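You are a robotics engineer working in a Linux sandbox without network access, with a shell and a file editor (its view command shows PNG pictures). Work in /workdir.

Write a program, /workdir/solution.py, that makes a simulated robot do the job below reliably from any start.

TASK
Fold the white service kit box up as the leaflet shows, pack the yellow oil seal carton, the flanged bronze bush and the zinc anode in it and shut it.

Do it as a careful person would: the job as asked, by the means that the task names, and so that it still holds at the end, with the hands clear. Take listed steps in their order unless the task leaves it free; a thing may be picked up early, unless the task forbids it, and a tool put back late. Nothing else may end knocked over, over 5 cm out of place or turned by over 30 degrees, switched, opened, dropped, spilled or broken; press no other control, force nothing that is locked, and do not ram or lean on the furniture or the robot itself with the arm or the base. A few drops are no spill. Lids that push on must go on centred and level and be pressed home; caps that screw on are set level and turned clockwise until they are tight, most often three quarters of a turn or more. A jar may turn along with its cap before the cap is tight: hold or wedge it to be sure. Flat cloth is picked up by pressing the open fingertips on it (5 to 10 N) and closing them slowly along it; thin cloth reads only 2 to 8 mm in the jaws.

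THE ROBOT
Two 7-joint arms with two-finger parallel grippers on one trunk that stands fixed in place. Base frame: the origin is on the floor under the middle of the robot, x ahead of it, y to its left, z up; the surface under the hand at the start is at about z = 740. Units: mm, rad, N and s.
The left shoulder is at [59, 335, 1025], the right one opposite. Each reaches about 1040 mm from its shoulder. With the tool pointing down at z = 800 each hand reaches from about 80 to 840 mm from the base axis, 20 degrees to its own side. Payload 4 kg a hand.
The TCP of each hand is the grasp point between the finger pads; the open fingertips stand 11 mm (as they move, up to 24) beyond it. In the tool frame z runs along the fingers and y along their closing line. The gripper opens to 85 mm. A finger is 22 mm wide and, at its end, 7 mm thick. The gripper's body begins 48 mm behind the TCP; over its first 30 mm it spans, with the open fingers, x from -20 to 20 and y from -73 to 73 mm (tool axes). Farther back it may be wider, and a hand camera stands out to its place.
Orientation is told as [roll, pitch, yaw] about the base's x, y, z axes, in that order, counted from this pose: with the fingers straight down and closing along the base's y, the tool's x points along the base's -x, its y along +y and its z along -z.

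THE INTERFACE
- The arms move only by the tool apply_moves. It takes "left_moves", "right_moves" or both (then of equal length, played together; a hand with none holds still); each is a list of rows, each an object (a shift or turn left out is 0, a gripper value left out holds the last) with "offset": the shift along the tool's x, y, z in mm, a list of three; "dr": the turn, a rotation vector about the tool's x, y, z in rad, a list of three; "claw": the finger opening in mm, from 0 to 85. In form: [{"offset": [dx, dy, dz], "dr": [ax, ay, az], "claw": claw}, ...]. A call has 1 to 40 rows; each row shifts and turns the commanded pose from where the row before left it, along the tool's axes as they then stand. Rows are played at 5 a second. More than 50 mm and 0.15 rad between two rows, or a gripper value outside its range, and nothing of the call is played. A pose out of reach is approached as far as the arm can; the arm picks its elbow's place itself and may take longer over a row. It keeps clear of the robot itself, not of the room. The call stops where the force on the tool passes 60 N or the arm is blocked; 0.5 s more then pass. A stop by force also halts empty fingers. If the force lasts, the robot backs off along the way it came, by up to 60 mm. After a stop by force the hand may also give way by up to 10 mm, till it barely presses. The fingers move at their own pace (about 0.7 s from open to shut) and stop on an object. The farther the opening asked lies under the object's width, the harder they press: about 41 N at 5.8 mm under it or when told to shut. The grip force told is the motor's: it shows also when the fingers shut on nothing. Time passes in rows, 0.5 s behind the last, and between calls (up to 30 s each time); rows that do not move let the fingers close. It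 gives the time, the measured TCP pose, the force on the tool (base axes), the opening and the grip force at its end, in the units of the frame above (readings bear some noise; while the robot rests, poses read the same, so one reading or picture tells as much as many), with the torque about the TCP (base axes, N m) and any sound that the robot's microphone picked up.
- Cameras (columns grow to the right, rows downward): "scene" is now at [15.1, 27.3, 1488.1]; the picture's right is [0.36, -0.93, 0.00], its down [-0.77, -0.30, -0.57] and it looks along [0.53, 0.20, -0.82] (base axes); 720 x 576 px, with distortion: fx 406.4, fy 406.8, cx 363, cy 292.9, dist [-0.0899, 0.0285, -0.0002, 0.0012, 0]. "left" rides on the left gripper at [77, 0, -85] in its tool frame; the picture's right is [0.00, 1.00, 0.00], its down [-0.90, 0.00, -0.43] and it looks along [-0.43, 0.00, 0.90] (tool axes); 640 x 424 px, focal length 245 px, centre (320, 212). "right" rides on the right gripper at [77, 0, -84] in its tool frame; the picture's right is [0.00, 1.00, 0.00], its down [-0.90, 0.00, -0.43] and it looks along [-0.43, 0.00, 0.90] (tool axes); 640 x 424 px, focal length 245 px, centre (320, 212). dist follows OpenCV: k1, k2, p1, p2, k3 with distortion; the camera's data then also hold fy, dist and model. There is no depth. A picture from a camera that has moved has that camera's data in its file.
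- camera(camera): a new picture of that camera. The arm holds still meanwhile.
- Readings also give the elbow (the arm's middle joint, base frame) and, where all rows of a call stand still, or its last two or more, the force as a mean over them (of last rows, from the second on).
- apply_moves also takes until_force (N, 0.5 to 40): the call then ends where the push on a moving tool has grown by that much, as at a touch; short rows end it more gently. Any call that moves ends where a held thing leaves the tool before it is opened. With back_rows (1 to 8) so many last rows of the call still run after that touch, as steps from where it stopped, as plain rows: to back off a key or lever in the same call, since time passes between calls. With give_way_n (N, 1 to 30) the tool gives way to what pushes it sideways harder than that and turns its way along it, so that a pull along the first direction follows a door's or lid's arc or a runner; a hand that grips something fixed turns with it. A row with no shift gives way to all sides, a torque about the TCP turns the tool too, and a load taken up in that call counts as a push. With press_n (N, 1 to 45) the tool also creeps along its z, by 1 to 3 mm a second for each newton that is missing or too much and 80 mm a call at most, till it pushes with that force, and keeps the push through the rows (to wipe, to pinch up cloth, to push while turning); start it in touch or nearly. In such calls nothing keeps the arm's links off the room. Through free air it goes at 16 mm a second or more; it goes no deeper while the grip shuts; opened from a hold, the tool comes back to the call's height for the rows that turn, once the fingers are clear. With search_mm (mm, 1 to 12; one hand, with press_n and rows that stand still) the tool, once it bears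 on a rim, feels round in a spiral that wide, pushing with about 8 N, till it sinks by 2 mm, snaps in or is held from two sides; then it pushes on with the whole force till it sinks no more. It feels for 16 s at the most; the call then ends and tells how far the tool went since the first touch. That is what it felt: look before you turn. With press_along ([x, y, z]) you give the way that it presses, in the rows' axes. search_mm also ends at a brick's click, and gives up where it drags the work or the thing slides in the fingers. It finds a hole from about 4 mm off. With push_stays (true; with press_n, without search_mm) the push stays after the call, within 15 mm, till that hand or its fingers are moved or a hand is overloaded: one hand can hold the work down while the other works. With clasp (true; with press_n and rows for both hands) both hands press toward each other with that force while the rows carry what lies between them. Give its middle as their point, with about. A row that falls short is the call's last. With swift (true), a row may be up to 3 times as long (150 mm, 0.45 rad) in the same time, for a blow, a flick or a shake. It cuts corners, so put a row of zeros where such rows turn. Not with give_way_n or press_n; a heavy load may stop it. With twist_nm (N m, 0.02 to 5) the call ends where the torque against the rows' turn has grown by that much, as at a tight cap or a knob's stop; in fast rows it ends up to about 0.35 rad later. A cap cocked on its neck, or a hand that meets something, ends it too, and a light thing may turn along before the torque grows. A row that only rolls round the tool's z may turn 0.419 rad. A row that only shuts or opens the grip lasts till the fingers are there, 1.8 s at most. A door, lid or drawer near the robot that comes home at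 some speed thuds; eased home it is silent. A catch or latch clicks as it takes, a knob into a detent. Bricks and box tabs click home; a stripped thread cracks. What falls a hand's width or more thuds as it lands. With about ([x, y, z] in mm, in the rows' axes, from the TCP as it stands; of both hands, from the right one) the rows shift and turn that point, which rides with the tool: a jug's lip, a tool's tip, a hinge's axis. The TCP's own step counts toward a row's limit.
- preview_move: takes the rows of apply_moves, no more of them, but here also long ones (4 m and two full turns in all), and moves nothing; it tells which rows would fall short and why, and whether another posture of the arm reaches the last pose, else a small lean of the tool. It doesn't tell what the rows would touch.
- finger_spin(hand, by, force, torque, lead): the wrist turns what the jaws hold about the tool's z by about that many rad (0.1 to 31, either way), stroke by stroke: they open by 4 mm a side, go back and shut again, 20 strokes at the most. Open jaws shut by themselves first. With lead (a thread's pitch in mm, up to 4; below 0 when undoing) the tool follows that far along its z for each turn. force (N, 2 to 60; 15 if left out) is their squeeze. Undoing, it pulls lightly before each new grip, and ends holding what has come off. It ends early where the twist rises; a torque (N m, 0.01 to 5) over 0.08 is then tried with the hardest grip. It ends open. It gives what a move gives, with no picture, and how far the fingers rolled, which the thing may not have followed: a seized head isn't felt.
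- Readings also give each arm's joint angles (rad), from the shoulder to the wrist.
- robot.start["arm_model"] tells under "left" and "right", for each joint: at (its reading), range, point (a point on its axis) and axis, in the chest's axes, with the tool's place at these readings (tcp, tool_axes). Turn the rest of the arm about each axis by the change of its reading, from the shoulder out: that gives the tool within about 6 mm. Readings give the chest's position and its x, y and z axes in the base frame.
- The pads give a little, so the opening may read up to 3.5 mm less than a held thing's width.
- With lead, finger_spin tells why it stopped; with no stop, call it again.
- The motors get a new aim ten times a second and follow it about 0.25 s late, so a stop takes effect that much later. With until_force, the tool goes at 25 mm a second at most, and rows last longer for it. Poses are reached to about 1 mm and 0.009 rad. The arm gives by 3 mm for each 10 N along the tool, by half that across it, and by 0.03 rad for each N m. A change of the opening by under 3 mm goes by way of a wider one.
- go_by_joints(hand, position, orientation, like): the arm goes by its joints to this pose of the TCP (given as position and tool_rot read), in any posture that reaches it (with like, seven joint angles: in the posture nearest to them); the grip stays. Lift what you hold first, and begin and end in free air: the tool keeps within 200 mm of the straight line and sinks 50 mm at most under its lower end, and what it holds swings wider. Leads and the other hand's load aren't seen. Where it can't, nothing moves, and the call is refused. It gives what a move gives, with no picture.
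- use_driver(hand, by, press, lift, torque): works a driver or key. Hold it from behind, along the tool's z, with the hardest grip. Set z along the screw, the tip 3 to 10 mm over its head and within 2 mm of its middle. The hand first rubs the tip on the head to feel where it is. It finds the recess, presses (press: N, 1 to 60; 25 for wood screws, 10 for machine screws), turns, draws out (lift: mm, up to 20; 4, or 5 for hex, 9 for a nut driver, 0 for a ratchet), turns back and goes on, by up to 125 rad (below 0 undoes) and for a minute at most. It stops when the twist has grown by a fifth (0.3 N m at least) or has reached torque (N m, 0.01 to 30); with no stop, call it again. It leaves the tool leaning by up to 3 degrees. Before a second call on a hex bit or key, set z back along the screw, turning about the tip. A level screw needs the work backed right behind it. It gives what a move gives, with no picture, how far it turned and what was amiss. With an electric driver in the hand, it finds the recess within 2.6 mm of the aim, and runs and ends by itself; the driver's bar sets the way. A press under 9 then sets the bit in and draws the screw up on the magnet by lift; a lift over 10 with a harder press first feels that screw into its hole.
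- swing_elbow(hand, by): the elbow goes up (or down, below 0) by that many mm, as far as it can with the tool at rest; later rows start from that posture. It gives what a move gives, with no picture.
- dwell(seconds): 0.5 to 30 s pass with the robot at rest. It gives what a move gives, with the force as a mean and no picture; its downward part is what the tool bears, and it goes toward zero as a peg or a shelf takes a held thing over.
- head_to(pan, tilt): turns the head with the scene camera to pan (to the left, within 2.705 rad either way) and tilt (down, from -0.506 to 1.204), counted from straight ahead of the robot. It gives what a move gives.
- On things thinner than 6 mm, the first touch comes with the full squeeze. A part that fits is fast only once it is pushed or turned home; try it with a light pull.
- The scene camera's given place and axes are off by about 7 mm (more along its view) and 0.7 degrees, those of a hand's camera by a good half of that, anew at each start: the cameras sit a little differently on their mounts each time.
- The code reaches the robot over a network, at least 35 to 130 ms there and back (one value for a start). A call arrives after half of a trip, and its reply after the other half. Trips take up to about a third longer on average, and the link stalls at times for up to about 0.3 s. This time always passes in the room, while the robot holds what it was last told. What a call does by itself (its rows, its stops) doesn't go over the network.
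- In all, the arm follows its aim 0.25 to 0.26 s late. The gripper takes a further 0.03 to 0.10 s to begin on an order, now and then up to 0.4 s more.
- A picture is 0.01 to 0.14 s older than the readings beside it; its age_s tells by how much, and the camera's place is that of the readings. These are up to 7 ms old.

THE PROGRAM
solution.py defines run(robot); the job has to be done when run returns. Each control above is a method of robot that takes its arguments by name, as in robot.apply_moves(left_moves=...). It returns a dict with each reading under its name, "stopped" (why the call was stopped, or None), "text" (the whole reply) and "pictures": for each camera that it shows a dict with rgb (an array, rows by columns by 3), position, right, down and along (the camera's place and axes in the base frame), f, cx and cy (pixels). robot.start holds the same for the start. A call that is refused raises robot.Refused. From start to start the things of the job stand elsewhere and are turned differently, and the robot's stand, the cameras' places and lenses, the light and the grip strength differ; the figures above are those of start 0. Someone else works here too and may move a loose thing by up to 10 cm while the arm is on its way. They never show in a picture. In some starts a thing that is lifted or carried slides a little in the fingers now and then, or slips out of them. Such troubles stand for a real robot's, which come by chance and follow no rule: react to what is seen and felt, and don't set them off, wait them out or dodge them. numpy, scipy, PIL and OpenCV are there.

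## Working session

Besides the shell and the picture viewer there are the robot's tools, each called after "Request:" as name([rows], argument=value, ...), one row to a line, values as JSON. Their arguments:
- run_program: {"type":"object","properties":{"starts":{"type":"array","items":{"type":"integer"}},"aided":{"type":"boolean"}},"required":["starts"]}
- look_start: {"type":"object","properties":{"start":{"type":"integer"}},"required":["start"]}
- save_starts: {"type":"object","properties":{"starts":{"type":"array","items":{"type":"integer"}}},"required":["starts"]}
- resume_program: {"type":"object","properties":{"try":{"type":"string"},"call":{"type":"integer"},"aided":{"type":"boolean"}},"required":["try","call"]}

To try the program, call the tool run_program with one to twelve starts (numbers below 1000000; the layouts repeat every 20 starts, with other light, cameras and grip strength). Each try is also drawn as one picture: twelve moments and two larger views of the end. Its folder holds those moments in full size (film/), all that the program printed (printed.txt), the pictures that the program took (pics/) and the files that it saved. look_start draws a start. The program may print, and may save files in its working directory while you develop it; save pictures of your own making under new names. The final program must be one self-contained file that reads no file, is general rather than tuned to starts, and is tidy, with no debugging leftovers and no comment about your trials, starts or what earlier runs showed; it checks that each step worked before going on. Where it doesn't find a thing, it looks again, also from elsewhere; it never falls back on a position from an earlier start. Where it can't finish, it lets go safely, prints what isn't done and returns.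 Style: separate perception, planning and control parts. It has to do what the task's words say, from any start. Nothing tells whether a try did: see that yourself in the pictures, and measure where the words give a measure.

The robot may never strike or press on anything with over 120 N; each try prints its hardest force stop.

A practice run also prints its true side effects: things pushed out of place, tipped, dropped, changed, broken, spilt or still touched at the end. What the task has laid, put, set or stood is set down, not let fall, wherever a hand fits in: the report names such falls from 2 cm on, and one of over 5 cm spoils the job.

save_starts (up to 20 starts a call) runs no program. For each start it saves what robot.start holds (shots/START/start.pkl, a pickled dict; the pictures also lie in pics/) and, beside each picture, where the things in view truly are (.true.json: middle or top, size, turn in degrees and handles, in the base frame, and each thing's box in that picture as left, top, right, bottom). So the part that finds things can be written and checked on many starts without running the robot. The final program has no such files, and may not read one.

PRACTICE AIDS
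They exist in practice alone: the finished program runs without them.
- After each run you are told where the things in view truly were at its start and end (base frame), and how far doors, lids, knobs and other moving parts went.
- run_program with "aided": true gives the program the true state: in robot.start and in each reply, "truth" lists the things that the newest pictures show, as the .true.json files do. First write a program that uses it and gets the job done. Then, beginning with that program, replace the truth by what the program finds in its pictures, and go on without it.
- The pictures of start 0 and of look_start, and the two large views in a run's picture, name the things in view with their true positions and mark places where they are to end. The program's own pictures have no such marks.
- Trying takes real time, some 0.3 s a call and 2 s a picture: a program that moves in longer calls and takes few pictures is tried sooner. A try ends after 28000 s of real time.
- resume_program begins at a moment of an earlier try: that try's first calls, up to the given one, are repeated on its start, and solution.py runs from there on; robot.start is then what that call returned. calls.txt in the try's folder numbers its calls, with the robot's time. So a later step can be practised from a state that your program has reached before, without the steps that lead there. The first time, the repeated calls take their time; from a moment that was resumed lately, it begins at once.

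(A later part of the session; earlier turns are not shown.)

```bash
cd /workdir; cat src/e_job.py
```

```text
# ======================================================================================
# The job
# ======================================================================================

TRIES = 4
HEAD_POSES = ((0.2, 1.0), (0.45, 0.95), (-0.1, 0.95))
CREASE_SECONDS = 6.0
FRONT = ("front wall", "wall top", "inner wall")
TOP = ("back wall", "lid", "flap")


@dataclass(frozen=True)
class Step:
    """A piece of the job, the place that it needs and the creases to measure before another try."""
    name: str
    stage: Stage
    creases: tuple
    action: Callable


class Job:
    def __init__(self, robot):
        self.arms = Arms(robot)
        self.mounts = {camera: np.zeros(6) for camera in MOUNT_DOUBT}
        self.box = Box(BENCH_MIDDLE, FLAT)
        self.bench = self.holding = None
        self.carrying = False
        self.best_places, self.parts = {}, {}

    # ---- Looking ----

    def view(self, camera):
        return View(camera, self.arms.picture(camera), self.mounts[camera], self.arms.limbs(but=camera))

    def adopt(self, box):
        self.box, self.arms.place = box, box.place

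    def angle(self, crease):
        return self.box.shape[crease]

    def in_box_frame(self, pose):
        return pose.moved(BASE, self.arms.place)

    def overview(self, head_pose):
        self.step_aside()
        self.arms.turn_head(*head_pose)
        return self.view("scene")

    def search_bench(self):
        """Looks for the box all over the bench, with the head turned another way if it has to."""
        for head_pose in HEAD_POSES:
            view = self.overview(head_pose)
            score, place = search_box(view, replace(self.box, place=BENCH_MIDDLE), 350, np.arange(-180, 180, 4))
            if score > 0.15:
                self.adopt(fit_box([view], replace(self.box, place=place), {})[0])
                return view
        raise Setback("the box is not to be seen")

    def find(self, *creases):
        """Finds the box again and measures these creases; returns whether it is seen well."""
        box, agreeing = locate([self.view(camera) for camera in self.mounts], self.box, creases)
        if agreeing > 40:
            self.adopt(box)
        return agreeing > 40

    def look(self, expected=None):
        """Makes sure that the box is still in its place, and measures the creases that are `expected`."""
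        place = self.box.place
        self.box = self.box.folded(expected or {})
        if not self.find(*(expected or ())) or not self.box.place.near(place, 20, 10):
            raise Setback("the box is no longer where it was")

    def require(self, crease, least):
        if self.angle(crease) < least:
            raise Setback(f"the {crease} stands at only {self.angle(crease):.0f} degrees")

    def find_part(self, part):
        """Looks for a part on the bench, the tray and the box: with the head, then with the hand."""
        def seen_in(view, least, around, reach):
            score, place = max(search_part(view, part, around, reach), search_part(view, part, self.box.place, 100, on_card=True),
                               key=lambda found: found[0])
            if score > least:
                self.parts[part.name] = place
            return score > least

        if seen_in(self.overview(HEAD_POSES[0]), 0.15, BENCH_MIDDLE, 450):
            return
        for x, y in ((350, -250), (600, -250), (600, 0), (350, 0), (350, 250), (520, 250)):
            self.arms.move(right=self.in_box_frame(PACKER.at((x, y, 220), 85)))
            if seen_in(self.view("right"), 0.35, Place(x, y + 60), 200):
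                return
        raise Setback(f"the {part.name} is not to be seen")

    # ---- Moving about and holding the box ----

    def lift_hands(self, z=CLEAR_Z):
        self.let_go()
        poses = {hand: self.arms.pose(hand) for hand in HANDS}
        low = {hand: pose.raised_to(z) for hand, pose in poses.items() if pose.tip[2] < z - 5}
        if low:
            self.arms.move(**low)

    def step_aside(self):
        """Takes both arms out of the scene camera's view, into a posture that leaves the wrists room to turn."""
        self.lift_hands(220)
        for hand in HANDS:
            self.arms.swing(hand, self.in_box_frame(aside(hand)), ASIDE_JOINTS[hand])

    def travel(self, **poses):
        """Over the box's walls to these poses; a hand that has far to spin does so beside the box."""
        self.lift_hands()
        spins = {hand: lean_and_spin(hand, pose.axes @ DOWN)[2] for hand, pose in poses.items()}
        now = {hand: lean_and_spin(hand, self.arms.pose(hand).axes @ DOWN)[2] for hand in poses}
        if any(abs(spins[hand] - now[hand]) > 110 for hand in poses):
            self.arms.move(**{hand: [parked(hand, now[hand]), parked(hand, spins[hand])] for hand in poses})
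        self.arms.move(**poses)

    def pin(self, hold, worker):
        """Pins the box with one hand and brings the other above its work."""
        if self.holding and (self.holding.hand, self.holding.spot) == (hold.hand, hold.spot):
            self.arms.move(**{OTHER[hold.hand]: worker})
            return
        self.travel(**{hold.hand: hold.pose.raised_to(CLEAR_Z), OTHER[hold.hand]: worker})
        self.look()
        self.bear_down(hold)

    def bear_down(self, hold):
        self.arms.move(**{hold.hand: hold.pose.shifted(8 * Z)})
        self.holding = hold
        self.arms.press(hold.hand, hold.pose, hold.push)
        if self.arms.pose(hold.hand).tip[2] > hold.pose.tip[2] + 8:
            raise Setback("something is under the hand that holds the box")
        self.look()

    def let_go(self, z=CLEAR_Z):
        if self.holding:
            hand, self.holding = self.holding.hand, None
            self.arms.move(**{hand: self.arms.ease_off(hand, z)})

    def set_down(self):
        """Lowers what the right hand carries until it touches, and opens the fingers."""
        arms = self.arms
        pose = arms.pose("right")
        arms.move(4, until_force=4, right=pose.shifted((3 - pose.tip[2]) * Z))
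        pose = arms.pose("right")
        pose = pose.opened(pose.opening + 10)
        self.carrying = False
        arms.move(right=[pose] * 3 + [pose.raised_to(HOVER_Z)])

    def withdraw(self):
        """Lets go of everything and takes both hands up and away from the box."""
        arms = self.arms
        if self.carrying:
            self.set_down()
        poses = {hand: arms.pose(hand) for hand in HANDS}
        poses = {hand: pose.opened(pose.opening + 16) if pose.opening > 1.5 else pose for hand, pose in poses.items()}
        self.holding = None
        with suppress(Setback):
            arms.move(20, **{hand: [pose] * 3 + [pose.raised_to(220)] for hand, pose in poses.items()})
        for hand in HANDS:
            arms.swing(hand, self.in_box_frame(aside(hand)), ASIDE_JOINTS[hand])
        arms.move(**{hand: self.in_box_frame(Stance(270 * SIDE[hand]).at((420, 140 + 240 * SIDE[hand], 200), 85)) for hand in HANDS})

    # ---- Getting the box to a good place ----

    def survey(self):
        """Measures the blank's place, how each camera sits on its mount, the room and the parts."""
        views = [self.search_bench()]
        for poses, hands in zip(survey_poses(self.box.place), (HANDS, ["left"], ["right"])):
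            self.arms.move(**{hand: self.in_box_frame(pose) for hand, pose in poses.items()})
            views += [self.view(hand) for hand in hands]
        box, agreeing = fit_box(views, self.box, {}, tuple(self.mounts), (20, 12, 6, 4, 3, 3))
        if agreeing < 450:
            for mount in self.mounts.values():
                mount[:] = 0
            raise Setback("the pictures of the blank do not agree")
        self.adopt(box)
        self.bench = Bench(views[0], box.place)
        self.parts = {part.name: search_part(views[0], part, BENCH_MIDDLE, 450)[1] for part in PARTS}

    def slide(self, clasp, places):
        """Clasps the box between both closed hands and takes it through these places."""
        def move(step, *stages):
            arms.move(step, **{hand: [clasp.pose(hand, *grip).moved(place, arms.place) for place, *grip in stages] for hand in HANDS})

        arms, clear = self.arms, 200 if self.angle("back wall") > 10 else CLEAR_Z
        self.lift_hands(clear)
        move(40, (places[0], 7, 0, clear))
        self.look()
        here = self.box.place
        move(40, (here, 7, 0, clasp.middle[2] + 16))
        move(5, (here, 7), (here, 7))
        for hand in HANDS:
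            if (tip := arms.pose(hand).tip)[2] > clasp.middle[2] + 2.2:
                self.bench.mark(here.world(tip))
                raise Setback("a hand has come down on something beside the box")
        move(4, (here, -2), (here, 0, 7), (here, 0, 7))
        move(20, *((place, 0, 7) for place in places[1:]))
        move(8, (places[-1], 4))
        move(40, (places[-1], 4, 0, clear))
        self.adopt(replace(self.box, place=places[-1]))
        self.look()

    def seat(self, stage):
        """Slides the box to where there is room for the next steps and both arms reach it."""
        if stage not in self.best_places:
            self.best_places[stage] = stage.best_place(self.bench)
        best = self.best_places[stage]
        for stroke in range(TRIES):
            if stage.loss(self.bench, self.box.place, best) < 18 or self.box.place.near(best, 5, 2):
                return
            self.slide(*next_stroke(self.bench, self.box, best))
        raise Setback("the box does not come to a place with room")

    # ---- Folding ----

    def wedge(self, hand, pose, direction):
        """Slides the fingertips along the bench up to an edge of the card, and then presses on it."""
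        beside, touching = (pose.shifted(gap * direction).pushing(-BENCH_PUSH * Z) for gap in (-7, 2))
        self.arms.move(5, **{hand: [beside, beside, touching, touching, pose]})

    def lift_edge(self, fold):
        """Wedges the fingertips against the flat panel's edge and carries it up by friction."""
        arms, hand = self.arms, fold.hand
        arms.move(**{hand: fold.outside(9, 12)})
        self.wedge(hand, fold.on_edge(0, 1), -fold.out)
        missing = fold.edge_push + arms.push(hand) @ fold.out
        path = fold.lift(1 + np.clip(missing / arms.stiffness(hand, fold.out), -3, 4))
        arms.move(6, **{hand: path})
        carried = arms.push(hand) @ swung(fold.out, 60)[0] < -3
        arms.move(15, **{hand: [path[-1].shifted(10 * fold.out + 6 * Z), fold.outside(12, fold.depth)]})
        if not carried:
            raise Setback(f"the {fold.panel} slipped off the fingers")

    def fold(self, fold):
        arms, hand, angle = self.arms, fold.hand, self.angle(fold.panel)
        if angle >= fold.rest[0]:
            return
        self.pin(fold.hold, fold.outside(12, CLEAR_Z))
        if angle < 18:
            self.lift_edge(fold)
        top = fold.overbend + (5 if angle > 0.7 * fold.rest[0] else 0)
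        arms.move(20, **{hand: [fold.outside(12, fold.depth), fold.outside(12, 4)]})
        arms.move(10, **{hand: fold.bend(top)})
        arms.wait(CREASE_SECONDS)
        arms.move(20, **{hand: fold.let_go(top)})
        self.look({**dict.fromkeys(carried_by(fold.panel), -16), fold.panel: fold.rest[1]})
        self.require(fold.panel, fold.rest[0])

    def fold_ears(self, hand):
        arms, side = self.arms, f"{hand} side"
        ears = {end: f"{hand} {end} ear" for end in ("back", "front")}
        for end, ear in ears.items():
            if self.angle(ear) < 78:
                down, bend, back = ear_paths(hand, end, min(0, self.angle(ear)))
                self.pin(side_fold(hand).hold, down[0])
                arms.move(30, **{hand: down})
                arms.move(12, **{hand: bend})
                self.box = self.box.folded({ear: 89})
                arms.move(30, **{hand: back})
        down, nudge, back = side_nudge(hand)
        self.pin(side_fold(hand).hold, down[0])
        arms.move(**{hand: down})
        arms.move(8, **{hand: nudge})
        arms.move(**{hand: back})
        self.look({side: 88, **dict.fromkeys(ears.values(), 89)})
        for crease in (side, *ears.values()):
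            self.require(crease, 74 if crease == side else 78)

    def lift_front(self):
        """Lifts the front's strip by its edge, so that it rests high enough to get under its end."""
        arms = self.arms
        beside = front_edge(0).shifted(-8 * V)
        self.pin(FRONT_LIFT_HOLD, beside.raised_to(CLEAR_Z))
        arms.move(right=beside.raised_to(10))
        self.wedge("right", front_edge(0), V)
        missing = 13 - arms.push("right") @ V
        extra = np.clip(missing / arms.stiffness("right", V), -3, 4)
        arms.move(7, right=[front_edge(angle, extra) for angle in np.arange(0, 46, 5)])
        clear = front_edge(45).shifted(-14 * V)
        arms.move(25, right=[clear, clear.raised_to(CLEAR_Z)])
        self.let_go(25)
        arms.move(left=FRONT_ROLL_HOLD.pose.raised_to(25))
        self.look({"front wall": 15})
        self.require("front wall", 9)
        self.bear_down(FRONT_ROLL_HOLD)

    def curl_front(self):
        """Stands the strip up between the fingers and creases the top of the front wall with them."""
        arms = self.arms
        entry, scoop = front_scoop(*map(self.angle, FRONT))
        bend, release = front_curl()
        self.pin(FRONT_ROLL_HOLD, entry.raised_to(100))
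        arms.move(20, right=entry)
        arms.move(9, right=scoop + bend)
        arms.wait(4)
        arms.move(15, right=release)
        self.box = self.box.folded({"inner wall": 4})
        self.look({"front wall": 32, "wall top": 44})
        self.require("wall top", 52 - self.angle("front wall"))

    def roll_front(self):
        """Rolls the strip over the ears and works its tabs across the floor into their slots."""
        arms = self.arms
        rise, swing = front_roll_in()
        arms.move(right=[rise[0].raised_to(100), rise[0]])
        arms.move(7, right=rise)
        if arms.push("right")[2] < -20:
            raise Setback("the inner wall sticks on the ears")
        arms.move(7, right=swing + [front_pinch()] * 5)
        for rock in itertools.count():
            if arms.opening("right") < 12.5:
                break
            if rock == TRIES or arms.opening("right") > 32:
                raise Setback("the inner wall does not swing home")
            arms.move(8, right=[front_pinch(tilt) for tilt in (-2, -4, -6, -8, -8, -8, -6, -4, -2, 0, 3, 0)])
        arms.move(4, right=[front_pinch(push=-25 * Z)] * 3)
        opened = ROLLER.at(front_pinch().tip, 30)
        arms.move(8, right=[front_pinch()] + [opened] * 4)
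        arms.move(right=[opened.raised_to(CLEAR_Z), FRONT_LOOKOUT])
        self.box = self.box.folded({name: 89 for name in FLAT if "side" in name or "ear" in name})
        self.look(dict.fromkeys(FRONT, 90))

    def lock_front(self):
        arms = self.arms
        if not is_rolled(self.box):
            arms.clicks = 0
            if sum(map(self.angle, FRONT)) < 9:
                self.lift_front()
            self.curl_front()
            self.roll_front()
        if not is_rolled(self.box):
            raise Setback("the inner wall has sprung out again")
        for v in (-20, -55, 15):
            ridge = on_ridge(ROLLER, v)
            self.pin(FRONT_ROLL_HOLD, ridge.raised_to(CLEAR_Z))
            arms.press("right", ridge, -32 * Z)
            arms.move(right=arms.ease_off("right", CLEAR_Z))
            if arms.clicks >= 2:
                break
        arms.move(right=FRONT_LOOKOUT)
        self.look(dict.fromkeys(FRONT, 90))
        if not is_rolled(self.box):
            raise Setback("the front wall is not locked")
        self.box = self.box.folded(dict.fromkeys(FRONT, 90))

    def raise_lid(self):
        """Takes the standing flap between the fingers and creases the back wall with it."""
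        arms, start = self.arms, self.angle("back wall")
        if start + self.angle("lid") > 28:
            return
        self.pin(LID_RAISE_HOLD, flap_grip(start, 45, 7, 60))
        arms.move(25, left=[flap_grip(start, 45, 7), flap_grip(start, 30, 3), flap_grip(start, 15)] + [flap_grip(start)] * 4)
        arms.move(18, left=[flap_grip(wall, pull=2) for wall in np.linspace(start, 80, 13)[1:]])
        arms.wait(4)
        arms.move(18, left=[flap_grip(wall) for wall in np.linspace(80, 45, 5)[1:]])
        arms.move(25, left=[flap_grip(45, 45)] * 4 + [flap_grip(45, 45, back_off=50)])
        self.let_go()
        arms.move(**LID_LOOKOUTS)
        self.look({"back wall": 36, "lid": 2, "flap": self.angle("flap")})
        self.require("back wall", 25)

    # ---- Packing ----

    def hover_over(self, part):
        """Brings the open right hand over a part until the part is seen to lie under it."""
        others = [self.parts[other.name].world(solid) for other in PARTS if other is not part for solid in other.solids]
        obstacles = np.vstack([Rim.placed(self.box, RIM.points, RIM.owners), *others])

        def grasp():
            return self.in_box_frame(grasp_pose(part, self.parts[part.name], obstacles))

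        for _ in range(TRIES):
            known = self.parts[part.name]
            hover = grasp().opened(part.grip + 20).raised_to(HOVER_Z)
            self.arms.move(right=[hover.raised_to(self.arms.pose("right").tip[2]), hover])
            score, place = search_part(self.view("right"), part, known, 130, on_card=lies_inside(part, known, self.box))
            if score < 0.3:
                self.find_part(part)
                continue
            self.parts[part.name] = place
            if place.distance(known) < 15:
                return grasp()
        raise Setback(f"the {part.name} does not stay in one place")

    def check_grip(self, part):
        if abs(self.arms.opening("right") - part.grip) > 7:
            raise Setback(f"the {part.name} is not between the fingers")

    def pack(self, part):
        arms = self.arms
        if lies_inside(part, self.parts[part.name], self.box):
            return
        grasp = self.hover_over(part)
        arms.move(right=[grasp.opened(part.grip + 20).raised_to(z) for z in (HOVER_Z, 34)])
        if arms.move(5, until_force=5, right=grasp.opened(part.grip + 20)) and arms.pose("right").tip[2] > GRASP_Z + 9:
            raise Setback(f"a finger met something beside the {part.name}")
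        arms.move(right=grasp)
        self.check_grip(part)
        self.carrying = True
        arms.move(right=carry_path(part, grasp))
        self.find()
        self.check_grip(part)
        arms.move(right=[PACKER.at((*part.spot, z), part.grip, claw=0) for z in (CLEAR_Z, 34)])
        self.check_grip(part)
        self.set_down()
        self.look_inside(part)
        if not lies_inside(part, self.parts[part.name], self.box):
            raise Setback(f"the {part.name} is not in the box")

    def look_inside(self, *parts):
        """Looks for these parts in the box, and elsewhere for those that are not there."""
        self.arms.move(right=OVER_THE_BOX)
        view = self.view("right")
        for part in parts:
            score, self.parts[part.name] = search_part(view, part, self.box.place, 100, on_card=True)
            if score < 0.25:
                self.find_part(part)

    def check_contents(self):
        self.look_inside(*PARTS)
        for part in PARTS:
            self.pack(part)

    # ---- Shutting ----

    def bring_lid_over(self):
        """The left hand swings the lid over the box; the right one holds the box until the lid has passed upright."""
        arms, angles = self.arms, (self.angle("back wall"), self.angle("lid"))
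        first = lid_swing(angles, angles)[0]
        behind = first.shifted(-18 * on_lid(*angles, 0)[1])
        arms.move(left=behind.raised_to(215))
        if sum(angles) < 115:
            ridge = on_ridge(RIDGE_STANCE, -70)
            arms.move(right=ridge.raised_to(CLEAR_Z))
            arms.move(left=behind, right=ridge.shifted(8 * Z))
            arms.press("right", ridge, -18 * Z)
            arms.move(15, left=lid_swing(angles, (90, angles[1])) + lid_swing((90, angles[1]), (90, 35)))
            arms.move(right=[arms.ease_off("right", CLEAR_Z)] + ROUND_THE_BOX)
            angles = (90, 35)
        else:
            arms.move(left=behind, right=ROUND_THE_BOX[-1])
        arms.move(15, left=lid_swing(angles, (90, 65)))
        self.box = self.box.folded({"back wall": 90, "lid": 65})
        self.look()

    def tuck_flap(self):
        """The right hand backs the box while the left one draws the flap in and lowers the lid."""
        arms, block = self.arms, back_block()
        arms.move(right=[block.shifted(22 * U).raised_to(CLEAR_Z), block.shifted(17 * U)])
        arms.move(8, right=block)
        arms.move(left=[lid_push(90, 65, 15, 46)] * 3)
        left, right = lid_tuck()
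        arms.move(8, left=left, right=right)
        opened = replace(left[-1], opening=60, claw=60).shifted(4 * Z)
        arms.move(15, left=[opened] * 2 + [opened.shifted(35 * Z)], right=block.shifted(25 * U))
        arms.move(left=LID_PRESS.raised_to(100), right=[block.shifted(30 * U).raised_to(100), BLOCKER.at((100, -200, 120))])
        self.look({"back wall": 87, "lid": 79})
        self.require("lid", 155 - self.angle("back wall"))

    def press_lid_home(self):
        arms, pose = self.arms, LID_PRESS
        arms.move(left=[LID_PRESS.raised_to(110), LID_PRESS.raised_to(65)])
        for _ in range(5):
            arms.move(4, left=[pose] * 2)
            proud = arms.pose("left").tip[2] - LID_PRESS.tip[2]
            if proud < 0.7 or arms.push("left")[2] < -30:
                break
            pose = pose.shifted(-proud * Z)
        arms.wait(4)
        arms.move(10, left=LID_PRESS.raised_to(80))
        arms.move(**LID_LOOKOUTS)
        arms.wait(5)
        self.box = self.box.folded({"flap": 88})
        self.look({"back wall": 88, "lid": 92})
        self.require("lid", 174 - self.angle("back wall"))

    def shut(self):
        self.arms.move(**LID_LOOKOUTS)
        self.look({name: self.angle(name) for name in TOP})
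        if self.angle("back wall") + self.angle("lid") < 160:
            self.bring_lid_over()
            self.tuck_flap()
        self.press_lid_home()

    # ---- The whole ----

    def steps(self):
        def folding(name, stage, fold):
            return Step(name, stage, (fold.panel,), partial(self.fold, fold))

        return [Step("find the blank", None, (), self.survey),
                *(folding(f"fold up the {hand} side", WALL_STAGE, side_fold(hand)) for hand in ("right", "left")),
                *(Step(f"fold in the {hand} ears", WALL_STAGE, (f"{hand} side", f"{hand} back ear", f"{hand} front ear"),
                       partial(self.fold_ears, hand)) for hand in HANDS),
                Step("roll the front wall over and lock it", WALL_STAGE, FRONT, self.lock_front),
                *(folding(f"fold in the {hand} wing", LID_STAGE, wing_fold(hand)) for hand in ("right", "left")),
                folding("fold in the flap", LID_STAGE, FLAP_FOLD),
                Step("raise the lid", LID_STAGE, TOP, self.raise_lid),
                *(Step(f"pack the {part.name}", PACK_STAGE, (), partial(self.pack, part)) for part in PARTS),
                Step("check the contents", PACK_STAGE, (), self.check_contents),
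                Step("shut the box", PACK_STAGE, TOP, self.shut)]

    def attempt(self, step):
        """Does a step; after a setback it lets go, takes a fresh look and goes on from what it sees."""
        for attempt in range(1, TRIES + 1):
            try:
                if attempt > 1:
                    self.withdraw()
                    if step.stage and not self.find(*step.creases):
                        self.search_bench()
                        self.find(*step.creases)
                if step.stage:
                    self.seat(step.stage)
                step.action()
                return True
            except (Setback, self.arms.robot.Refused) as trouble:
                print(f"Try {attempt} to {step.name}: {trouble}.")
        return False

    def run(self):
        steps = self.steps()
        while steps and self.attempt(steps[0]):
            steps.pop(0)
        if steps:
            with suppress(Setback, self.arms.robot.Refused):
                self.withdraw()
            print("Not done: " + "; ".join(step.name for step in steps) + ".")
        else:
            print("The box is folded, packed and shut.")


def run(robot):
    Job(robot).run()
```

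```bash
cd /workdir; cat src/b_see.py
```

```text
# ======================================================================================
# Perception
# ======================================================================================

MOUNT_DOUBT = {"scene": [8.0] * 3 + [0.8] * 3, "left": [4.0] * 3 + [0.5] * 3, "right": [4.0] * 3 + [0.5] * 3}


def sample(image, pixels):
    """Values of an image between its pixels; zero outside."""
    return map_coordinates(image, [pixels[..., 1], pixels[..., 0]], order=1, mode="constant")


def ramp(values, low, high):
    return np.clip((values - low) / (high - low), 0, 1).astype(np.float32)


def disc(radius):
    return cv2.getStructuringElement(cv2.MORPH_ELLIPSE, (2 * radius + 1, 2 * radius + 1))


class View:
    """One picture, its camera and what each pixel's colour says.

    `mount` is the camera's shift and turn from its stated pose, in its own axes; `limbs` are
    spheres (x, y, z, radius) round the parts of the robot that may hide the bench.
    """

    def __init__(self, camera, picture, mount, limbs):
        self.camera, self.mount = camera, mount
        self.position = np.array(picture["position"], float)
        self.axes = np.array([picture[key] for key in ("right", "down", "along")], float)
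        self.focal = vec(picture["f"], picture.get("fy", picture["f"]))
        self.centre = vec(picture["cx"], picture["cy"])
        self.lens = np.array(picture.get("dist", np.zeros(5)), float)
        self.rgb = np.asarray(picture["rgb"], np.float32)
        self.size = self.rgb.shape[:2]
        self._classify(limbs)

    def _classify(self, limbs):
        smooth = cv2.GaussianBlur(self.rgb, (0, 0), 0.8)
        red, green, blue = cv2.split(smooth)
        self.light = smooth.mean(axis=2)
        self.slopes = np.gradient(np.log(smooth + 15), axis=(1, 0))
        self.tint = green - 0.65 * red - 0.35 * blue
        greenness = self.tint / (self.light + 8)
        saturation = 1 - smooth.min(axis=2) / (smooth.max(axis=2) + 1)
        bench = ramp(greenness, 0.06, 0.12) * ramp(saturation, 0.6, 0.45)
        bench_colour = np.median(smooth[bench > 0.9], axis=0) if (bench > 0.9).any() else vec(90, 115, 95)
        self.bench_light = float(bench_colour.mean())
        self.hsv = cv2.split(cv2.cvtColor((smooth * BENCH_COLOUR / bench_colour).astype(np.float32), cv2.COLOR_RGB2HSV))
        self.open = 1 - self._robot((self.light < 0.42 * self.bench_light) & (bench < 0.5), limbs)
        self.bench = bench
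        self.card = (1 - bench) * ramp(saturation, 0.6, 0.45) * ramp(self.light / self.bench_light, 0.3, 0.5) * self.open

    def _robot(self, dark, limbs):
        """The pixels that the limbs may hide, and the dark ones that hang on them or on the picture's rim."""
        hidden = np.zeros(self.size, np.uint8)
        for centre, radius in zip(limbs[:, :3], limbs[:, 3]):
            depth = self.depth(centre)
            if depth > radius:
                x, y = np.clip(self.project(centre), -4000, 4000).astype(int).tolist()
                cv2.circle(hidden, (x, y), int(self.focal[0] * radius / depth), 1, -1)
        dark = cv2.morphologyEx((dark & (self.hsv[1] < 0.55)).astype(np.uint8), cv2.MORPH_OPEN, disc(3))
        dark = cv2.dilate(dark, disc(2 if self.camera == "scene" else 7))
        labels = cv2.connectedComponents(dark)[1]
        attached = np.isin(labels, np.union1d(labels[hidden > 0], labels[-1]))
        return np.maximum(hidden, dark * attached).astype(np.float32)

    def showing(self, colour):
        """How well each pixel lies within these ranges of hue, saturation and brightness."""
        fits = self.open
        for value, (low, high), blur in zip(self.hsv, colour, (3, 0.012, 0.1)):
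            fits = fits * ramp(value, low - blur, low + blur) * ramp(value, high + blur, high - blur)
        return fits

    def contrast(self, pixels, directions):
        """How fast the colour changes along `directions` at these pixels."""
        along_x, along_y = (cv2.remap(slope, pixels[None].astype(np.float32), None, cv2.INTER_LINEAR)[0] for slope in self.slopes)
        return np.linalg.norm(along_x * directions[:, :1] + along_y * directions[:, 1:], axis=1)

    def silhouette(self, box):
        covered = np.zeros(self.size, np.uint8)
        for solid in box.solids:
            corners = np.clip(self.project(box.place.world(solid)), -4000, 4000)
            cv2.fillConvexPoly(covered, cv2.convexHull(np.round(16 * corners).astype(np.int32)), 1, shift=4)
        return covered

    def depth(self, points):
        return (points - self.position) @ self.axes[2]

    @property
    def eye(self):
        return self.position + self.mount[:3] @ self.axes

    def project(self, points, mount=None):
        mount = self.mount if mount is None else mount
        seen = ((points - self.position) @ self.axes.T - mount[:3]) @ turn(mount[3:])
        flat = seen[..., :2] / np.maximum(seen[..., 2:], 15.0)
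        k1, k2, p1, p2, k3 = self.lens
        x, y = flat[..., 0], flat[..., 1]
        r2 = np.minimum(x * x + y * y, 2.0)
        scale = 1 + r2 * (k1 + r2 * (k2 + r2 * k3))
        bent = np.stack([x * scale + 2 * p1 * x * y + p2 * (r2 + 2 * x * x),
                         y * scale + 2 * p2 * x * y + p1 * (r2 + 2 * y * y)], axis=-1)
        return bent * self.focal + self.centre


class Chart:
    """A square grid on a level plane, onto which pictures are mapped."""

    def __init__(self, x, y, reach, cell, z=BENCH_Z):
        self.cell, self.z = cell, z
        self.count = 2 * int(reach / cell) + 1
        self.corner = vec(x, y) - (self.count // 2) * cell
        steps = np.arange(self.count) * cell
        xs, ys = np.meshgrid(steps + self.corner[0], steps + self.corner[1])
        self.points = np.stack([xs, ys, np.full_like(xs, z)], axis=-1)

    def map(self, view, *images):
        pixels = view.project(self.points).astype(np.float32)
        return [cv2.remap(image, pixels, None, cv2.INTER_LINEAR) for image in images]

    def cells(self, points):
        return (points[..., :2] - self.corner) / self.cell


class Rim:
    """Points along the edges of all panels."""

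    def __init__(self, spacing=5.0):
        points, tangents, owners, on_crease = [], [], [], []
        for index, panel in enumerate(PANELS.values()):
            for start, end in zip(panel.outline, np.roll(panel.outline, -1, axis=0)):
                length = np.linalg.norm(end - start)
                count = int(length / spacing)
                for share in (np.arange(count) + 0.5) / max(count, 1):
                    points.append(start + share * (end - start))
                    tangents.append((end - start) / length)
                    owners.append(index)
                    on_crease.append((end == panel.outline[0]).all())
        self.points, self.tangents, self.owners, self.on_crease = map(np.array, (points, tangents, owners, on_crease))

    @staticmethod
    def placed(box, points, owners, moves=None):
        moves = list((moves or fold_up(box.shape)).values())
        rotations = np.array([rotation for rotation, _ in moves])[owners]
        shifts = np.array([shift for _, shift in moves])[owners]
        return box.place.world(np.einsum("nij,nj->ni", rotations, points) + shifts)

    def outline(self, view, box):
        """The points on the box's silhouette: flat point, panel, pixel and outward normal."""
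        moves = fold_up(box.shape)
        covered = view.silhouette(box)
        top, bottom, ahead = (view.project(self.placed(box, self.points + offset, self.owners, moves))
                              for offset in (HALF * Z, -HALF * Z, HALF * Z + self.tangents))
        across = (ahead - top) @ np.array([[0, 1.0], [-1, 0]])
        across /= np.linalg.norm(across, axis=1, keepdims=True) + 1e-9
        found = []
        for normals in (across, -across):
            upper = (((top - bottom) * normals).sum(axis=1) > 0)[:, None]
            pixels = np.where(upper, top, bottom)
            keep = (pixels > 4).all(axis=1) & (pixels < np.array(view.size[::-1]) - 5).all(axis=1)
            for gap in (1.7, 4.0):
                keep &= sample(covered, np.round(pixels + gap * normals)) == 0
            points = self.points + np.where(upper, HALF, -HALF) * Z
            found.append((points[keep], self.owners[keep], pixels[keep], normals[keep]))
        return [np.concatenate(column) for column in zip(*found)]


RIM = Rim()


def edge_offsets(view, pixels, normals, reach):
    """How far along each normal the card gives way to the bench; NaN where it does not."""
    steps = np.arange(-reach - 2.5, reach + 2.51, 0.5)
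    tangents = normals[:, ::-1] * (1, -1)
    lines = pixels[:, None] + steps[:, None] * normals[:, None]
    tint = np.mean([sample(view.tint, lines + side * tangents[:, None]) for side in (-1.5, 0, 1.5)], axis=0)
    rise = (tint[:, 4:] - tint[:, :-4])[:, 2:-2]
    fits = (sample(view.card, lines[:, :-10]) > 0.5) & (sample(view.bench * view.open, lines[:, 10:]) > 0.5)
    before, here, after = rise[:, :-2], rise[:, 1:-1], rise[:, 2:]
    peaks = fits & (here >= before) & (here > after) & (here > 0.035 * view.bench_light)
    best = np.argmax(np.where(peaks, here, -1), axis=1)
    pick = np.arange(len(pixels)), best
    bend = np.minimum(before[pick] - 2 * here[pick] + after[pick], -1e-6)
    offsets = steps[5:-5][best] + 0.25 * (before[pick] - after[pick]) / bend
    return np.where(peaks[pick], offsets, np.nan)


def fit_box(views, box, doubts, cameras=(), reaches=(12, 7, 4, 3)):
    """Moves the box until its silhouette lies on the card's edges in all views.

    `doubts` says how far each crease may differ from `box`; the mounts of `cameras` are fitted
    too, and updated. Returns the box and the number of edge points that agree with it.
    """
    creases = list(doubts)
    mounts = {view.camera: view.mount for view in views if view.camera in cameras}
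    values = np.concatenate([[box.place.x, box.place.y, box.place.yaw],
                             [box.shape[name] for name in creases], *mounts.values()])
    prior = np.concatenate([values[:3 + len(creases)], np.zeros(6 * len(mounts))])
    spread = np.concatenate([[30, 30, 10], list(doubts.values()), *(MOUNT_DOUBT[name] for name in mounts)])

    def unpack(numbers):
        shaped = Box(Place(*numbers[:3]), {**box.shape, **dict(zip(creases, numbers[3:]))})
        return shaped, dict(zip(mounts, numbers[3 + len(creases):].reshape(-1, 6)))

    def misses(numbers, matches):
        shaped, shifted = unpack(numbers)
        moves = fold_up(shaped.shape)
        return np.concatenate([
            ((view.project(Rim.placed(shaped, points, owners, moves), shifted.get(view.camera)) - targets) * normals).sum(axis=1)
            for view, points, owners, targets, normals in matches])

    for reach in reaches:
        matches = []
        for view in views:
            points, owners, pixels, normals = RIM.outline(view, unpack(values)[0])
            scale = view.focal[0] / np.linalg.norm(view.position - box.place.world(np.zeros(3)))
            offsets = edge_offsets(view, pixels, normals, np.ceil(reach * min(scale, 1.5)))
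            good = ~np.isnan(offsets)
            targets = pixels[good] + offsets[good, None] * normals[good]
            matches.append((view, points[good], owners[good], targets, normals[good]))
        errors = misses(values, matches)
        slopes = np.array([misses(values + 0.05 * step, matches) - errors for step in np.eye(len(values))]).T / 0.05
        change = np.zeros(len(values))
        for width in np.geomspace(reach, 0.8, 8):
            weights = 1 / (1 + ((errors + slopes @ change) / width) ** 2) ** 2
            normal = (slopes.T * weights) @ slopes + np.diag(spread ** -2.0)
            change = -np.linalg.solve(normal, slopes.T @ (weights * errors) + (values - prior) / spread ** 2)
        values = values + change
        for name, mount in unpack(values)[1].items():
            mounts[name][:] = mount
    return unpack(values)[0], int((np.abs(errors + slopes @ change) < 1.2).sum())


def unhidden(eye, points, moves):
    """Whether the line of sight to each point is free of card; all in the box's frame."""
    free = np.ones(len(points), bool)
    for name, (rotation, shift) in moves.items():
        start, ends = (eye - shift) @ rotation, (points - shift) @ rotation
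        crosses = (start[2] - HALF) * (ends[:, 2] - HALF) < 0
        ends = ends[crosses]
        hits = start[:2] + (ends[:, :2] - start[:2]) * (start[2] - HALF) / (start[2] - ends[:, 2:])
        corners = PANELS[name].outline[:, :2]
        sides, spokes = np.roll(corners, -1, axis=0) - corners, hits[:, None] - corners
        turns = sides[:, 0] * spokes[..., 1] - sides[:, 1] * spokes[..., 0]
        free[crosses] &= ~((turns > 0).all(axis=1) | (turns < 0).all(axis=1))
    return free


def edge_support(views, box, names):
    """How much of these panels' edges the pictures show where the model has them, less what they do not."""
    moves = fold_up(box.shape)
    chosen = np.isin(RIM.owners, [list(PANELS).index(name) for name in names]) & ~RIM.on_crease
    flat = np.vstack([RIM.points[chosen] + side * Z for side in (HALF, -HALF)])
    owners, tangents = np.tile(RIM.owners[chosen], 2), np.tile(RIM.tangents[chosen], (2, 1))
    points, ahead = (Rim.placed(box, flat + offset, owners, moves) for offset in (0, tangents))
    total = 0.0
    for view in views:
        pixels = view.project(points)
        along = view.project(ahead) - pixels
        length = np.linalg.norm(along, axis=1)
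        along /= length[:, None] + 1e-9
        across = along[:, ::-1] * (1, -1)
        strength = np.max([view.contrast(pixels + shift * across, across) - 0.5 * view.contrast(pixels + shift * across, along)
                           for shift in (-1, 0, 1)], axis=0)
        weight = (sample(view.open, pixels) > 0.9) * unhidden(box.place.local(view.eye), box.place.local(points), moves)
        total += (weight * np.minimum(length, 1) * (ramp(strength, 0.02, 0.14) - 0.35)).sum()
        total += 0.02 * (view.silhouette(box) * (0.3 * view.card - view.bench * view.open)).sum()
    return total


def carried_by(name):
    """This panel and all that hang on it."""
    return [name] + [child for other, panel in PANELS.items() if panel.parent == name for child in carried_by(other)]


def scan_crease(views, box, name):
    """The box with this crease at the angle that best matches the pictures."""
    def support(angle):
        return edge_support(views, box.folded({name: angle}), carried_by(name))

    best = max(np.arange(-48.0 if "ear" in name else 0.0, 125, 4), key=support)
    return box.folded({name: float(max(best + np.arange(-2, 3, 2), key=support))})


def scan_creases(views, box, names):
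    """Scans creases one after the other; those that hang on one another also from a slacker shape."""
    chained = any(PANELS[name].parent in names for name in names)
    results = []
    for share in (1.0, 0.6) if chained else (1.0,):
        shaped = box.folded({name: share * box.shape[name] for name in names})
        for name in names:
            shaped = scan_crease(views, shaped, name)
        results.append(shaped)
    panels = {panel for name in names for panel in carried_by(name)}
    return max(results, key=lambda shaped: edge_support(views, shaped, panels))


def search(view, solids, own, ground, around, reach, cell, yaws):
    """The place within `reach` of `around` where the silhouette of these convex solids has most of
    the thing's `own` pixels just inside it and of the `ground` round it, and its score up to 1."""
    margin = 1.3 * max(np.linalg.norm(solid, axis=1).max() for solid in solids) + 5 * cell
    chart = Chart(around.x, around.y, reach + margin, cell)
    stamp = Chart(around.x, around.y, margin, cell)
    own, ground = chart.map(view, own, ground)
    best = (-np.inf, around)
    for yaw in yaws:
        inside = np.zeros((stamp.count, stamp.count), np.uint8)
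        for solid in solids:
            rays = replace(around, yaw=yaw).world(solid) - view.eye
            shadow = view.eye + rays * (BENCH_Z - view.eye[2]) / np.minimum(rays[:, 2:], -20)
            cv2.fillConvexPoly(inside, cv2.convexHull(np.round(stamp.cells(shadow)).astype(np.int32)), 1)
        border = inside - cv2.erode(inside, disc(4))
        ring = cv2.dilate(inside, disc(5)) - inside
        border, ring = ((mask / max(1, mask.sum())).astype(np.float32) for mask in (border, ring))
        score = cv2.matchTemplate(own, border, cv2.TM_CCORR) * cv2.matchTemplate(ground, ring, cv2.TM_CCORR) ** 3
        _, top, _, cell_of_top = cv2.minMaxLoc(score)
        x, y = chart.corner + (np.array(cell_of_top) + stamp.count // 2) * cell
        best = max(best, (top, Place(x, y, wrapped(yaw))), key=lambda entry: entry[0])
    return best


def search_box(view, box, reach, turns):
    return search(view, box.solids, view.card, view.bench * view.open, box.place, reach, 4.0, box.place.yaw + turns)


def search_part(view, part, around, reach, on_card=False):
    """Where a part lies on the bench or the tray, or else on card, and its score."""
    own = view.showing(part.colour) * (1 - view.bench)
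    ground = view.card * (1 - own) if on_card else np.maximum(view.bench * view.open, view.showing(TRAY_COLOUR))
    yaws = np.arange(0, part.symmetry, 15)
    for cell, step in ((3.0, 5), (2.0, 2), (1.5, 1)):
        score, around = search(view, part.solids, own, ground, around, reach, cell, yaws)
        reach, yaws = 6 * cell, around.yaw + step * np.arange(-2, 3)
    return score, around


class Bench:
    """The bench's near edge and the free room on it, from a picture with the flat blank in it."""

    def __init__(self, view, place):
        self.chart = Chart(550, 100, 620, 4.0)
        bench, visible = self.chart.map(view, view.bench, view.open)
        free = cv2.morphologyEx((bench > 0.5).astype(np.uint8), cv2.MORPH_OPEN, disc(1))
        xs, ys = self.chart.points[..., 0], self.chart.points[..., 1]
        rows = (np.abs(ys[:, 0] - 100) < 400) & (free.sum(axis=1) > 20)
        self.edge = float(np.percentile(xs[0][np.argmax(free[rows], axis=1)], 30))
        blank = np.zeros_like(free)
        for panel in PANELS.values():
            cv2.fillConvexPoly(blank, np.round(self.chart.cells(place.world(panel.outline))).astype(np.int32), 1)
        taken = (free == 0) & (cv2.dilate(blank, disc(3)) == 0) & (xs > self.edge + 16)
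        taken = cv2.morphologyEx(taken.astype(np.uint8), cv2.MORPH_OPEN, disc(1))
        self.room = cv2.distanceTransform(1 - taken, cv2.DIST_L2, 5) * self.chart.cell

    def clearance(self, points):
        """Distance from each point to the nearest thing on the bench."""
        return sample(self.room, self.chart.cells(points))

    def mark(self, point):
        """Notes a thing that was felt at this point."""
        self.room = np.minimum(self.room, np.linalg.norm((self.chart.points - point)[..., :2], axis=-1))


def locate(views, box, creases):
    """The box as the pictures show it, with these creases measured afresh; the scene's view comes first."""
    def fitted(start, doubt):
        doubts = {name: doubt if name in creases else 2.0 for name, angle in start.shape.items() if angle > 5 or name in creases}
        shaped, agreeing = fit_box(views, start, doubts)
        return Box(shaped.place, {**start.shape, **{name: shaped.shape[name] for name in creases}}), agreeing

    found, agreeing = fitted(box, 10)
    _, elsewhere = search_box(views[0], box, 130, np.arange(-48, 49, 6))
    if not elsewhere.near(found.place, 10, 6):
        other, more = fitted(replace(box, place=elsewhere), 10)
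        if more > 1.2 * agreeing:
            found, agreeing = other, more
    if creases:
        found, agreeing = fitted(scan_creases(views, found, creases), 2)
    return found, agreeing
```

```bash
cd /workdir; cat dev/hook.py; echo -----; cat dev/mkres.py; echo -----; cat dev/tr.sh; echo -----; cat dev/lg.py; ls runs | tail -20; ls dev; ls start0 start0/pics
```

```text
# ---------------- development hook ----------------
import builtins, pickle, sys, time, traceback
np.set_printoptions(precision=1, suppress=True, linewidth=220)
PFX = 'white service kit box'
NAMES = {'lid flap': 'flap', 'left lid wing': 'left wing', 'right lid wing': 'right wing', 'front wall top': 'wall top', 'inner front wall': 'inner wall'}
SHORT = lambda k: ''.join(w[0] for w in k.split()).upper() if ' ' in k else k


class Spy:
    def __init__(s, robot):
        s.r, s.start, s.Refused = robot, robot.start, robot.Refused
        s.T, s.log, s.n, s.job, s.seen, s.now = {}, [], 0, None, {}, {}
        s.f = open('trace.txt', 'w'); s.take(robot.start)

    def take(s, r):
        t = r.get('truth') or []
        if isinstance(t, dict): t = t.get('things', [])
        for x in t:
            s.T[x['name']] = x
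            if 'now' in x and x['name'].startswith(PFX):
                k = x['name'].replace(PFX, '').strip(); s.now[NAMES.get(k, k)] = x['now']

    def place(s):
        b = s.T[PFX]; return Place(b['centre'][0], b['centre'][1], wrapped(b['yaw'] + 90))

    def say(s, *a):
        print(*a, file=s.f); s.f.flush()

    def __getattr__(s, name):
        def call(**kw):
            r = getattr(s.r, name)(**kw); s.n += 1; s.take(r); a = s.job.arms
            where = [f.name + ':' + str(f.lineno) for f in traceback.extract_stack()[:-1] if hasattr(Job, f.name) and f.name not in ('run', 'view', 'look', 'find', 'attempt')][-2:]
            e = {k: v for k, v in r.items() if k not in ('pictures', 'truth')}
            e.update(n=s.n, call=name, where=where, aim=dict(a.aim), T=dict(s.T), now=dict(s.now), box=s.job.box and (vars(s.job.box.place), s.job.box.shape),
                     hands=[h for h in HANDS if h + '_moves' in kw], mounts={k: v.copy() for k, v in s.job.mounts.items()})
            if name == 'camera':
                p = dict(r['pictures'][kw['camera']]); p['rgb'] = cv2.imencode('.png', np.ascontiguousarray(p['rgb']))[1]
                e.update(camera=kw['camera'], picture=p, limbs=a.limbs(but=kw['camera']))
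            s.log.append(e)
            o = f"{s.n} {r.get('t', 0):.0f}s {where[-1] if where else ''} {kw.get('camera', '')}"
            if name != 'camera':
                old, a.reading = a.reading, r
                for h in (e['hands'] or HANDS):
                    d = (a.measured(h)[0] - a.aim[h][0]) @ a.place.axes
                    o += f" |{h[0]} {a.pose(h).tip.round().astype(int)} e{d.round().astype(int)} P{a.push(h).round().astype(int)} w{a.opening(h):.0f}"
                a.reading = old
                ex = [l[:110] for l in r['text'].split('\n') if not l.startswith(('left_', 'right_', 't:', 'chest', 'head', 'stops so far')) and 'joints allow' not in l]
                o += ' ' + ' '.join(ex)
            ch = {k: v for k, v in s.now.items() if abs(v - s.seen.get(k, 0)) >= 2}; s.seen.update(ch)
            o += ' ' + ' '.join(f'{SHORT(k)}={v:.0f}' for k, v in ch.items())
            if PFX in s.T:
                p = s.place(); q = s.seen.get('place')
                if q is None or p.distance(q) > 1.5 or abs(p.yaw - q.yaw) > 1: o += f' box({p.x:.0f},{p.y:.0f},{p.yaw:.0f})'; s.seen['place'] = p
                if s.T[PFX].get('tilt'): o += f" tilt{s.T[PFX]['tilt']}"
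            for k, x in s.T.items():
                if not k.startswith(PFX) and 'centre' in x:
                    c = vec(*x['centre'])
                    if k in s.seen and np.linalg.norm(c - s.seen[k]) > 4: o += f" {k.split()[-1]}@{c.round().astype(int)}"; s.seen[k] = c
                    s.seen.setdefault(k, c)
            if name == 'camera' and o.split()[-1] == kw['camera']: return r
            s.say(re.sub(r'\[ +', '[', re.sub(' +', ' ', o)))
            return r
        return call


def run(robot):
    spy = Spy(robot); job = Job(spy); spy.job = job
    real_locate, real_search = locate, search_part

    def watched_locate(views, box, creases):
        found, n = real_locate(views, box, creases)
        if PFX not in spy.T:
            spy.say('   seen', n, vec(found.place.x, found.place.y, found.place.yaw), ' '.join(f'{SHORT(k)}={found.shape[k]:.0f}' for k in creases))
            return found, n
        true = Box(spy.place(), {**box.shape, **{k: v for k, v in spy.now.items() if k in creases}})
        p = found.place; d = vec(p.x - true.place.x, p.y - true.place.y, wrapped(p.yaw - true.place.yaw))
        bad = np.abs(d).max() > 3.5; wrong = [k for k in creases if abs(found.shape[k] - true.shape[k]) > 8]
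        spy.say('   st', n, d, 'BADPLACE' if bad else '', ' '.join(f'{SHORT(k)}={found.shape[k]:.0f}/{true.shape[k]:.0f}' for k in creases), 'BADANGLE' if wrong else '')
        if AID and bad: found = replace(found, place=true.place)
        if AID and wrong: found = replace(found, shape=true.shape)
        return found, n

    def watched_search(view, part, *a, **k):
        score, p = real_search(view, part, *a, **k)
        t = next((x for n, x in spy.T.items() if n.endswith(part.name)), None)
        spy.say('   part', part.name, view.camera, k, f'{score:.2f}', vec(p.x - t['centre'][0], p.y - t['centre'][1], wrapped(p.yaw - t['yaw'], part.symmetry)) if t else vec(p.x, p.y, p.yaw))
        return score, p

    def loud(*a):
        spy.say('!!', *a); builtins.print(*a)

    globals().update(locate=watched_locate, search_part=watched_search, print=lambda *a, **k: builtins.print(*a, **k) if k else loud(*a))
    steps = job.steps()
    if RESUME:
        RESUME(job, spy)
    job.steps = lambda: [replace(s, action=lambda s=s: (spy.say('==', s.name), s.action())) for s in steps[FIRST:LAST]]
    try:
        job.run()
    except Exception:
        spy.say(traceback.format_exc()); builtins.print(traceback.format_exc()[-600:])
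    finally:
        pickle.dump(spy.log, open('log.pkl', 'wb'))
        builtins.print(spy.n, 'calls', ' '.join(f'{SHORT(k)}={v:.0f}' for k, v in spy.now.items() if k in TOP))
-----
"""mkres.py RUN CALL [HOLD] -> dev/res.py : state needed to resume"""
import sys; exec(open('/workdir/dev/lg.py').read())
run, n = sys.argv[1], int(sys.argv[2]); hold = sys.argv[3] if len(sys.argv) > 3 else 'None'
L = load(run); off = int(sys.argv[4]) if len(sys.argv) > 4 else 0
e = [x for x in L if x['n'] <= n - off][-1]; nx = next((x for x in L if x['n'] > n - off), e)
am = pickle.load(open(sorted(glob.glob('/workdir/shots/*/start.pkl'))[0], 'rb'))['arm_model']
am = {h: {k: np.asarray(v).tolist() for k, v in am[h].items() if k in ('point', 'axis', 'at', 'tcp')} for h in HANDS}
parts = {p.name: next(((x['centre'][0], x['centre'][1], x['yaw']) for k, x in e['T'].items() if k.endswith(p.name)), (0, 0, 0)) for p in PARTS}
pl = {k: float(v) for k, v in nx['box'][0].items() if k in ('x', 'y', 'yaw')}
open('/workdir/dev/res.py', 'w').write(f'''
def restore(job, spy):
    spy.start.setdefault('arm_model', {am})
    job.adopt(Box(Place(**{pl}), { {k: float(v) for k, v in nx['box'][1].items()} }))
    for k, v in { {k: v.tolist() for k, v in e['mounts'].items()} }.items(): job.mounts[k][:] = v
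    job.parts = {{k: Place(*v) for k, v in {parts}.items()}}
    job.holding = {hold}
    job.seat = lambda stage: None
    for k, v in { {k: float(v) for k, v in e['now'].items()} }.items(): spy.now.setdefault(k, v)
    for h in HANDS:
        job.arms._settle(h, True)
RESUME = restore
''')
print(e['n'], e['call'], e['where'])
-----
#!/bin/bash
# tr.sh RUN from to  : trace between two step names (regex)
awk -v a="$2" -v b="$3" '/^==/{if(on&&$0~b)exit; if($0~a)on=1} on' /workdir/runs/$1*/trace.txt | sed 's/seen-true/st/' | cut -c1-230
-----
import sys,glob,pickle
src=''.join(open(f'/workdir/src/{n}.py').read() for n in ('a_model','b_see','c_plan','d_control','e_job'))
exec(src)
np.set_printoptions(precision=1,suppress=True,linewidth=220)
PFX='white service kit box'
def load(run): return pickle.load(open(sorted(glob.glob(f'/workdir/runs/{run}*'))[-1]+'/log.pkl','rb'))
def pic(e):
    p=dict(e['picture']); p['rgb']=cv2.imdecode(p['rgb'],1); return p
def tplace(e):
    b=e['T'][PFX]; return Place(b['centre'][0],b['centre'][1],wrapped(b['yaw']+90))
def tbox(e): return Box(tplace(e),{**FLAT,**e['now']})
def mkview(e,mounts=None): return View(e['camera'],pic(e),(mounts or e['mounts'])[e['camera']].copy(),e['limbs'])
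def sheet(ims,cols=3,name='o'):
    H=max(i.shape[0] for i in ims); W=max(i.shape[1] for i in ims); cols=min(cols,len(ims))
    out=np.zeros((H*((len(ims)+cols-1)//cols),W*cols,3),np.uint8)
    for k,i in enumerate(ims): out[k//cols*H:k//cols*H+i.shape[0],k%cols*W:k%cols*W+i.shape[1]]=i
    cv2.imwrite(f'/workdir/pics/{name}.png',out[:,:,::-1])
def crop(e,scale=1.5,size=(300,300),label=None,im=None):
    im=pic(e)['rgb'] if im is None else im
    if e['camera']=='scene':
        x,y=mkview(e).project(tplace(e).world(vec(50,0,20))).astype(int); w,h=size
        x0,y0=max(0,x-w//2),max(0,y-h//2); im=cv2.resize(im[y0:y0+h,x0:x0+w],None,fx=scale,fy=scale,interpolation=cv2.INTER_CUBIC)
    im=np.ascontiguousarray(im); cv2.putText(im,label or f"{e['n']} {e['camera']}",(3,14),0,0.5,(255,255,0),1); return im
040_start8
041_start2
041_start4
041_start8
042_start15
042_start16
042_start2
042_start4
043_start4
044_start4
045_start4
046_start4
047_start15
047_start16
047_start2
047_start4
048_start10
048_start13
048_start17
048_start4
base0.py
base1.py
build.sh
e16.py
e17.py
e18.py
e19.py
e20.py
e21.py
e22.py
e23.py
e24.py
e25.py
e26.py
e27.py
e28.py
e29.py
fitc.py
geo.py
hook.py
lg.py
mkres.py
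p.sh
res.py
steps1.py
steps2.py
steps3.py
steps4.py
steps5.py
steps6.py
t1.py
t2.py
t3.py
t4.py
t5.py
t6.py
tr.sh
v.py
x1.py
x2.py
x3.py
start0:
pics

start0/pics:
000_left.json
000_left.png
000_right.json
000_right.png
000_scene.json
000_scene.png
```

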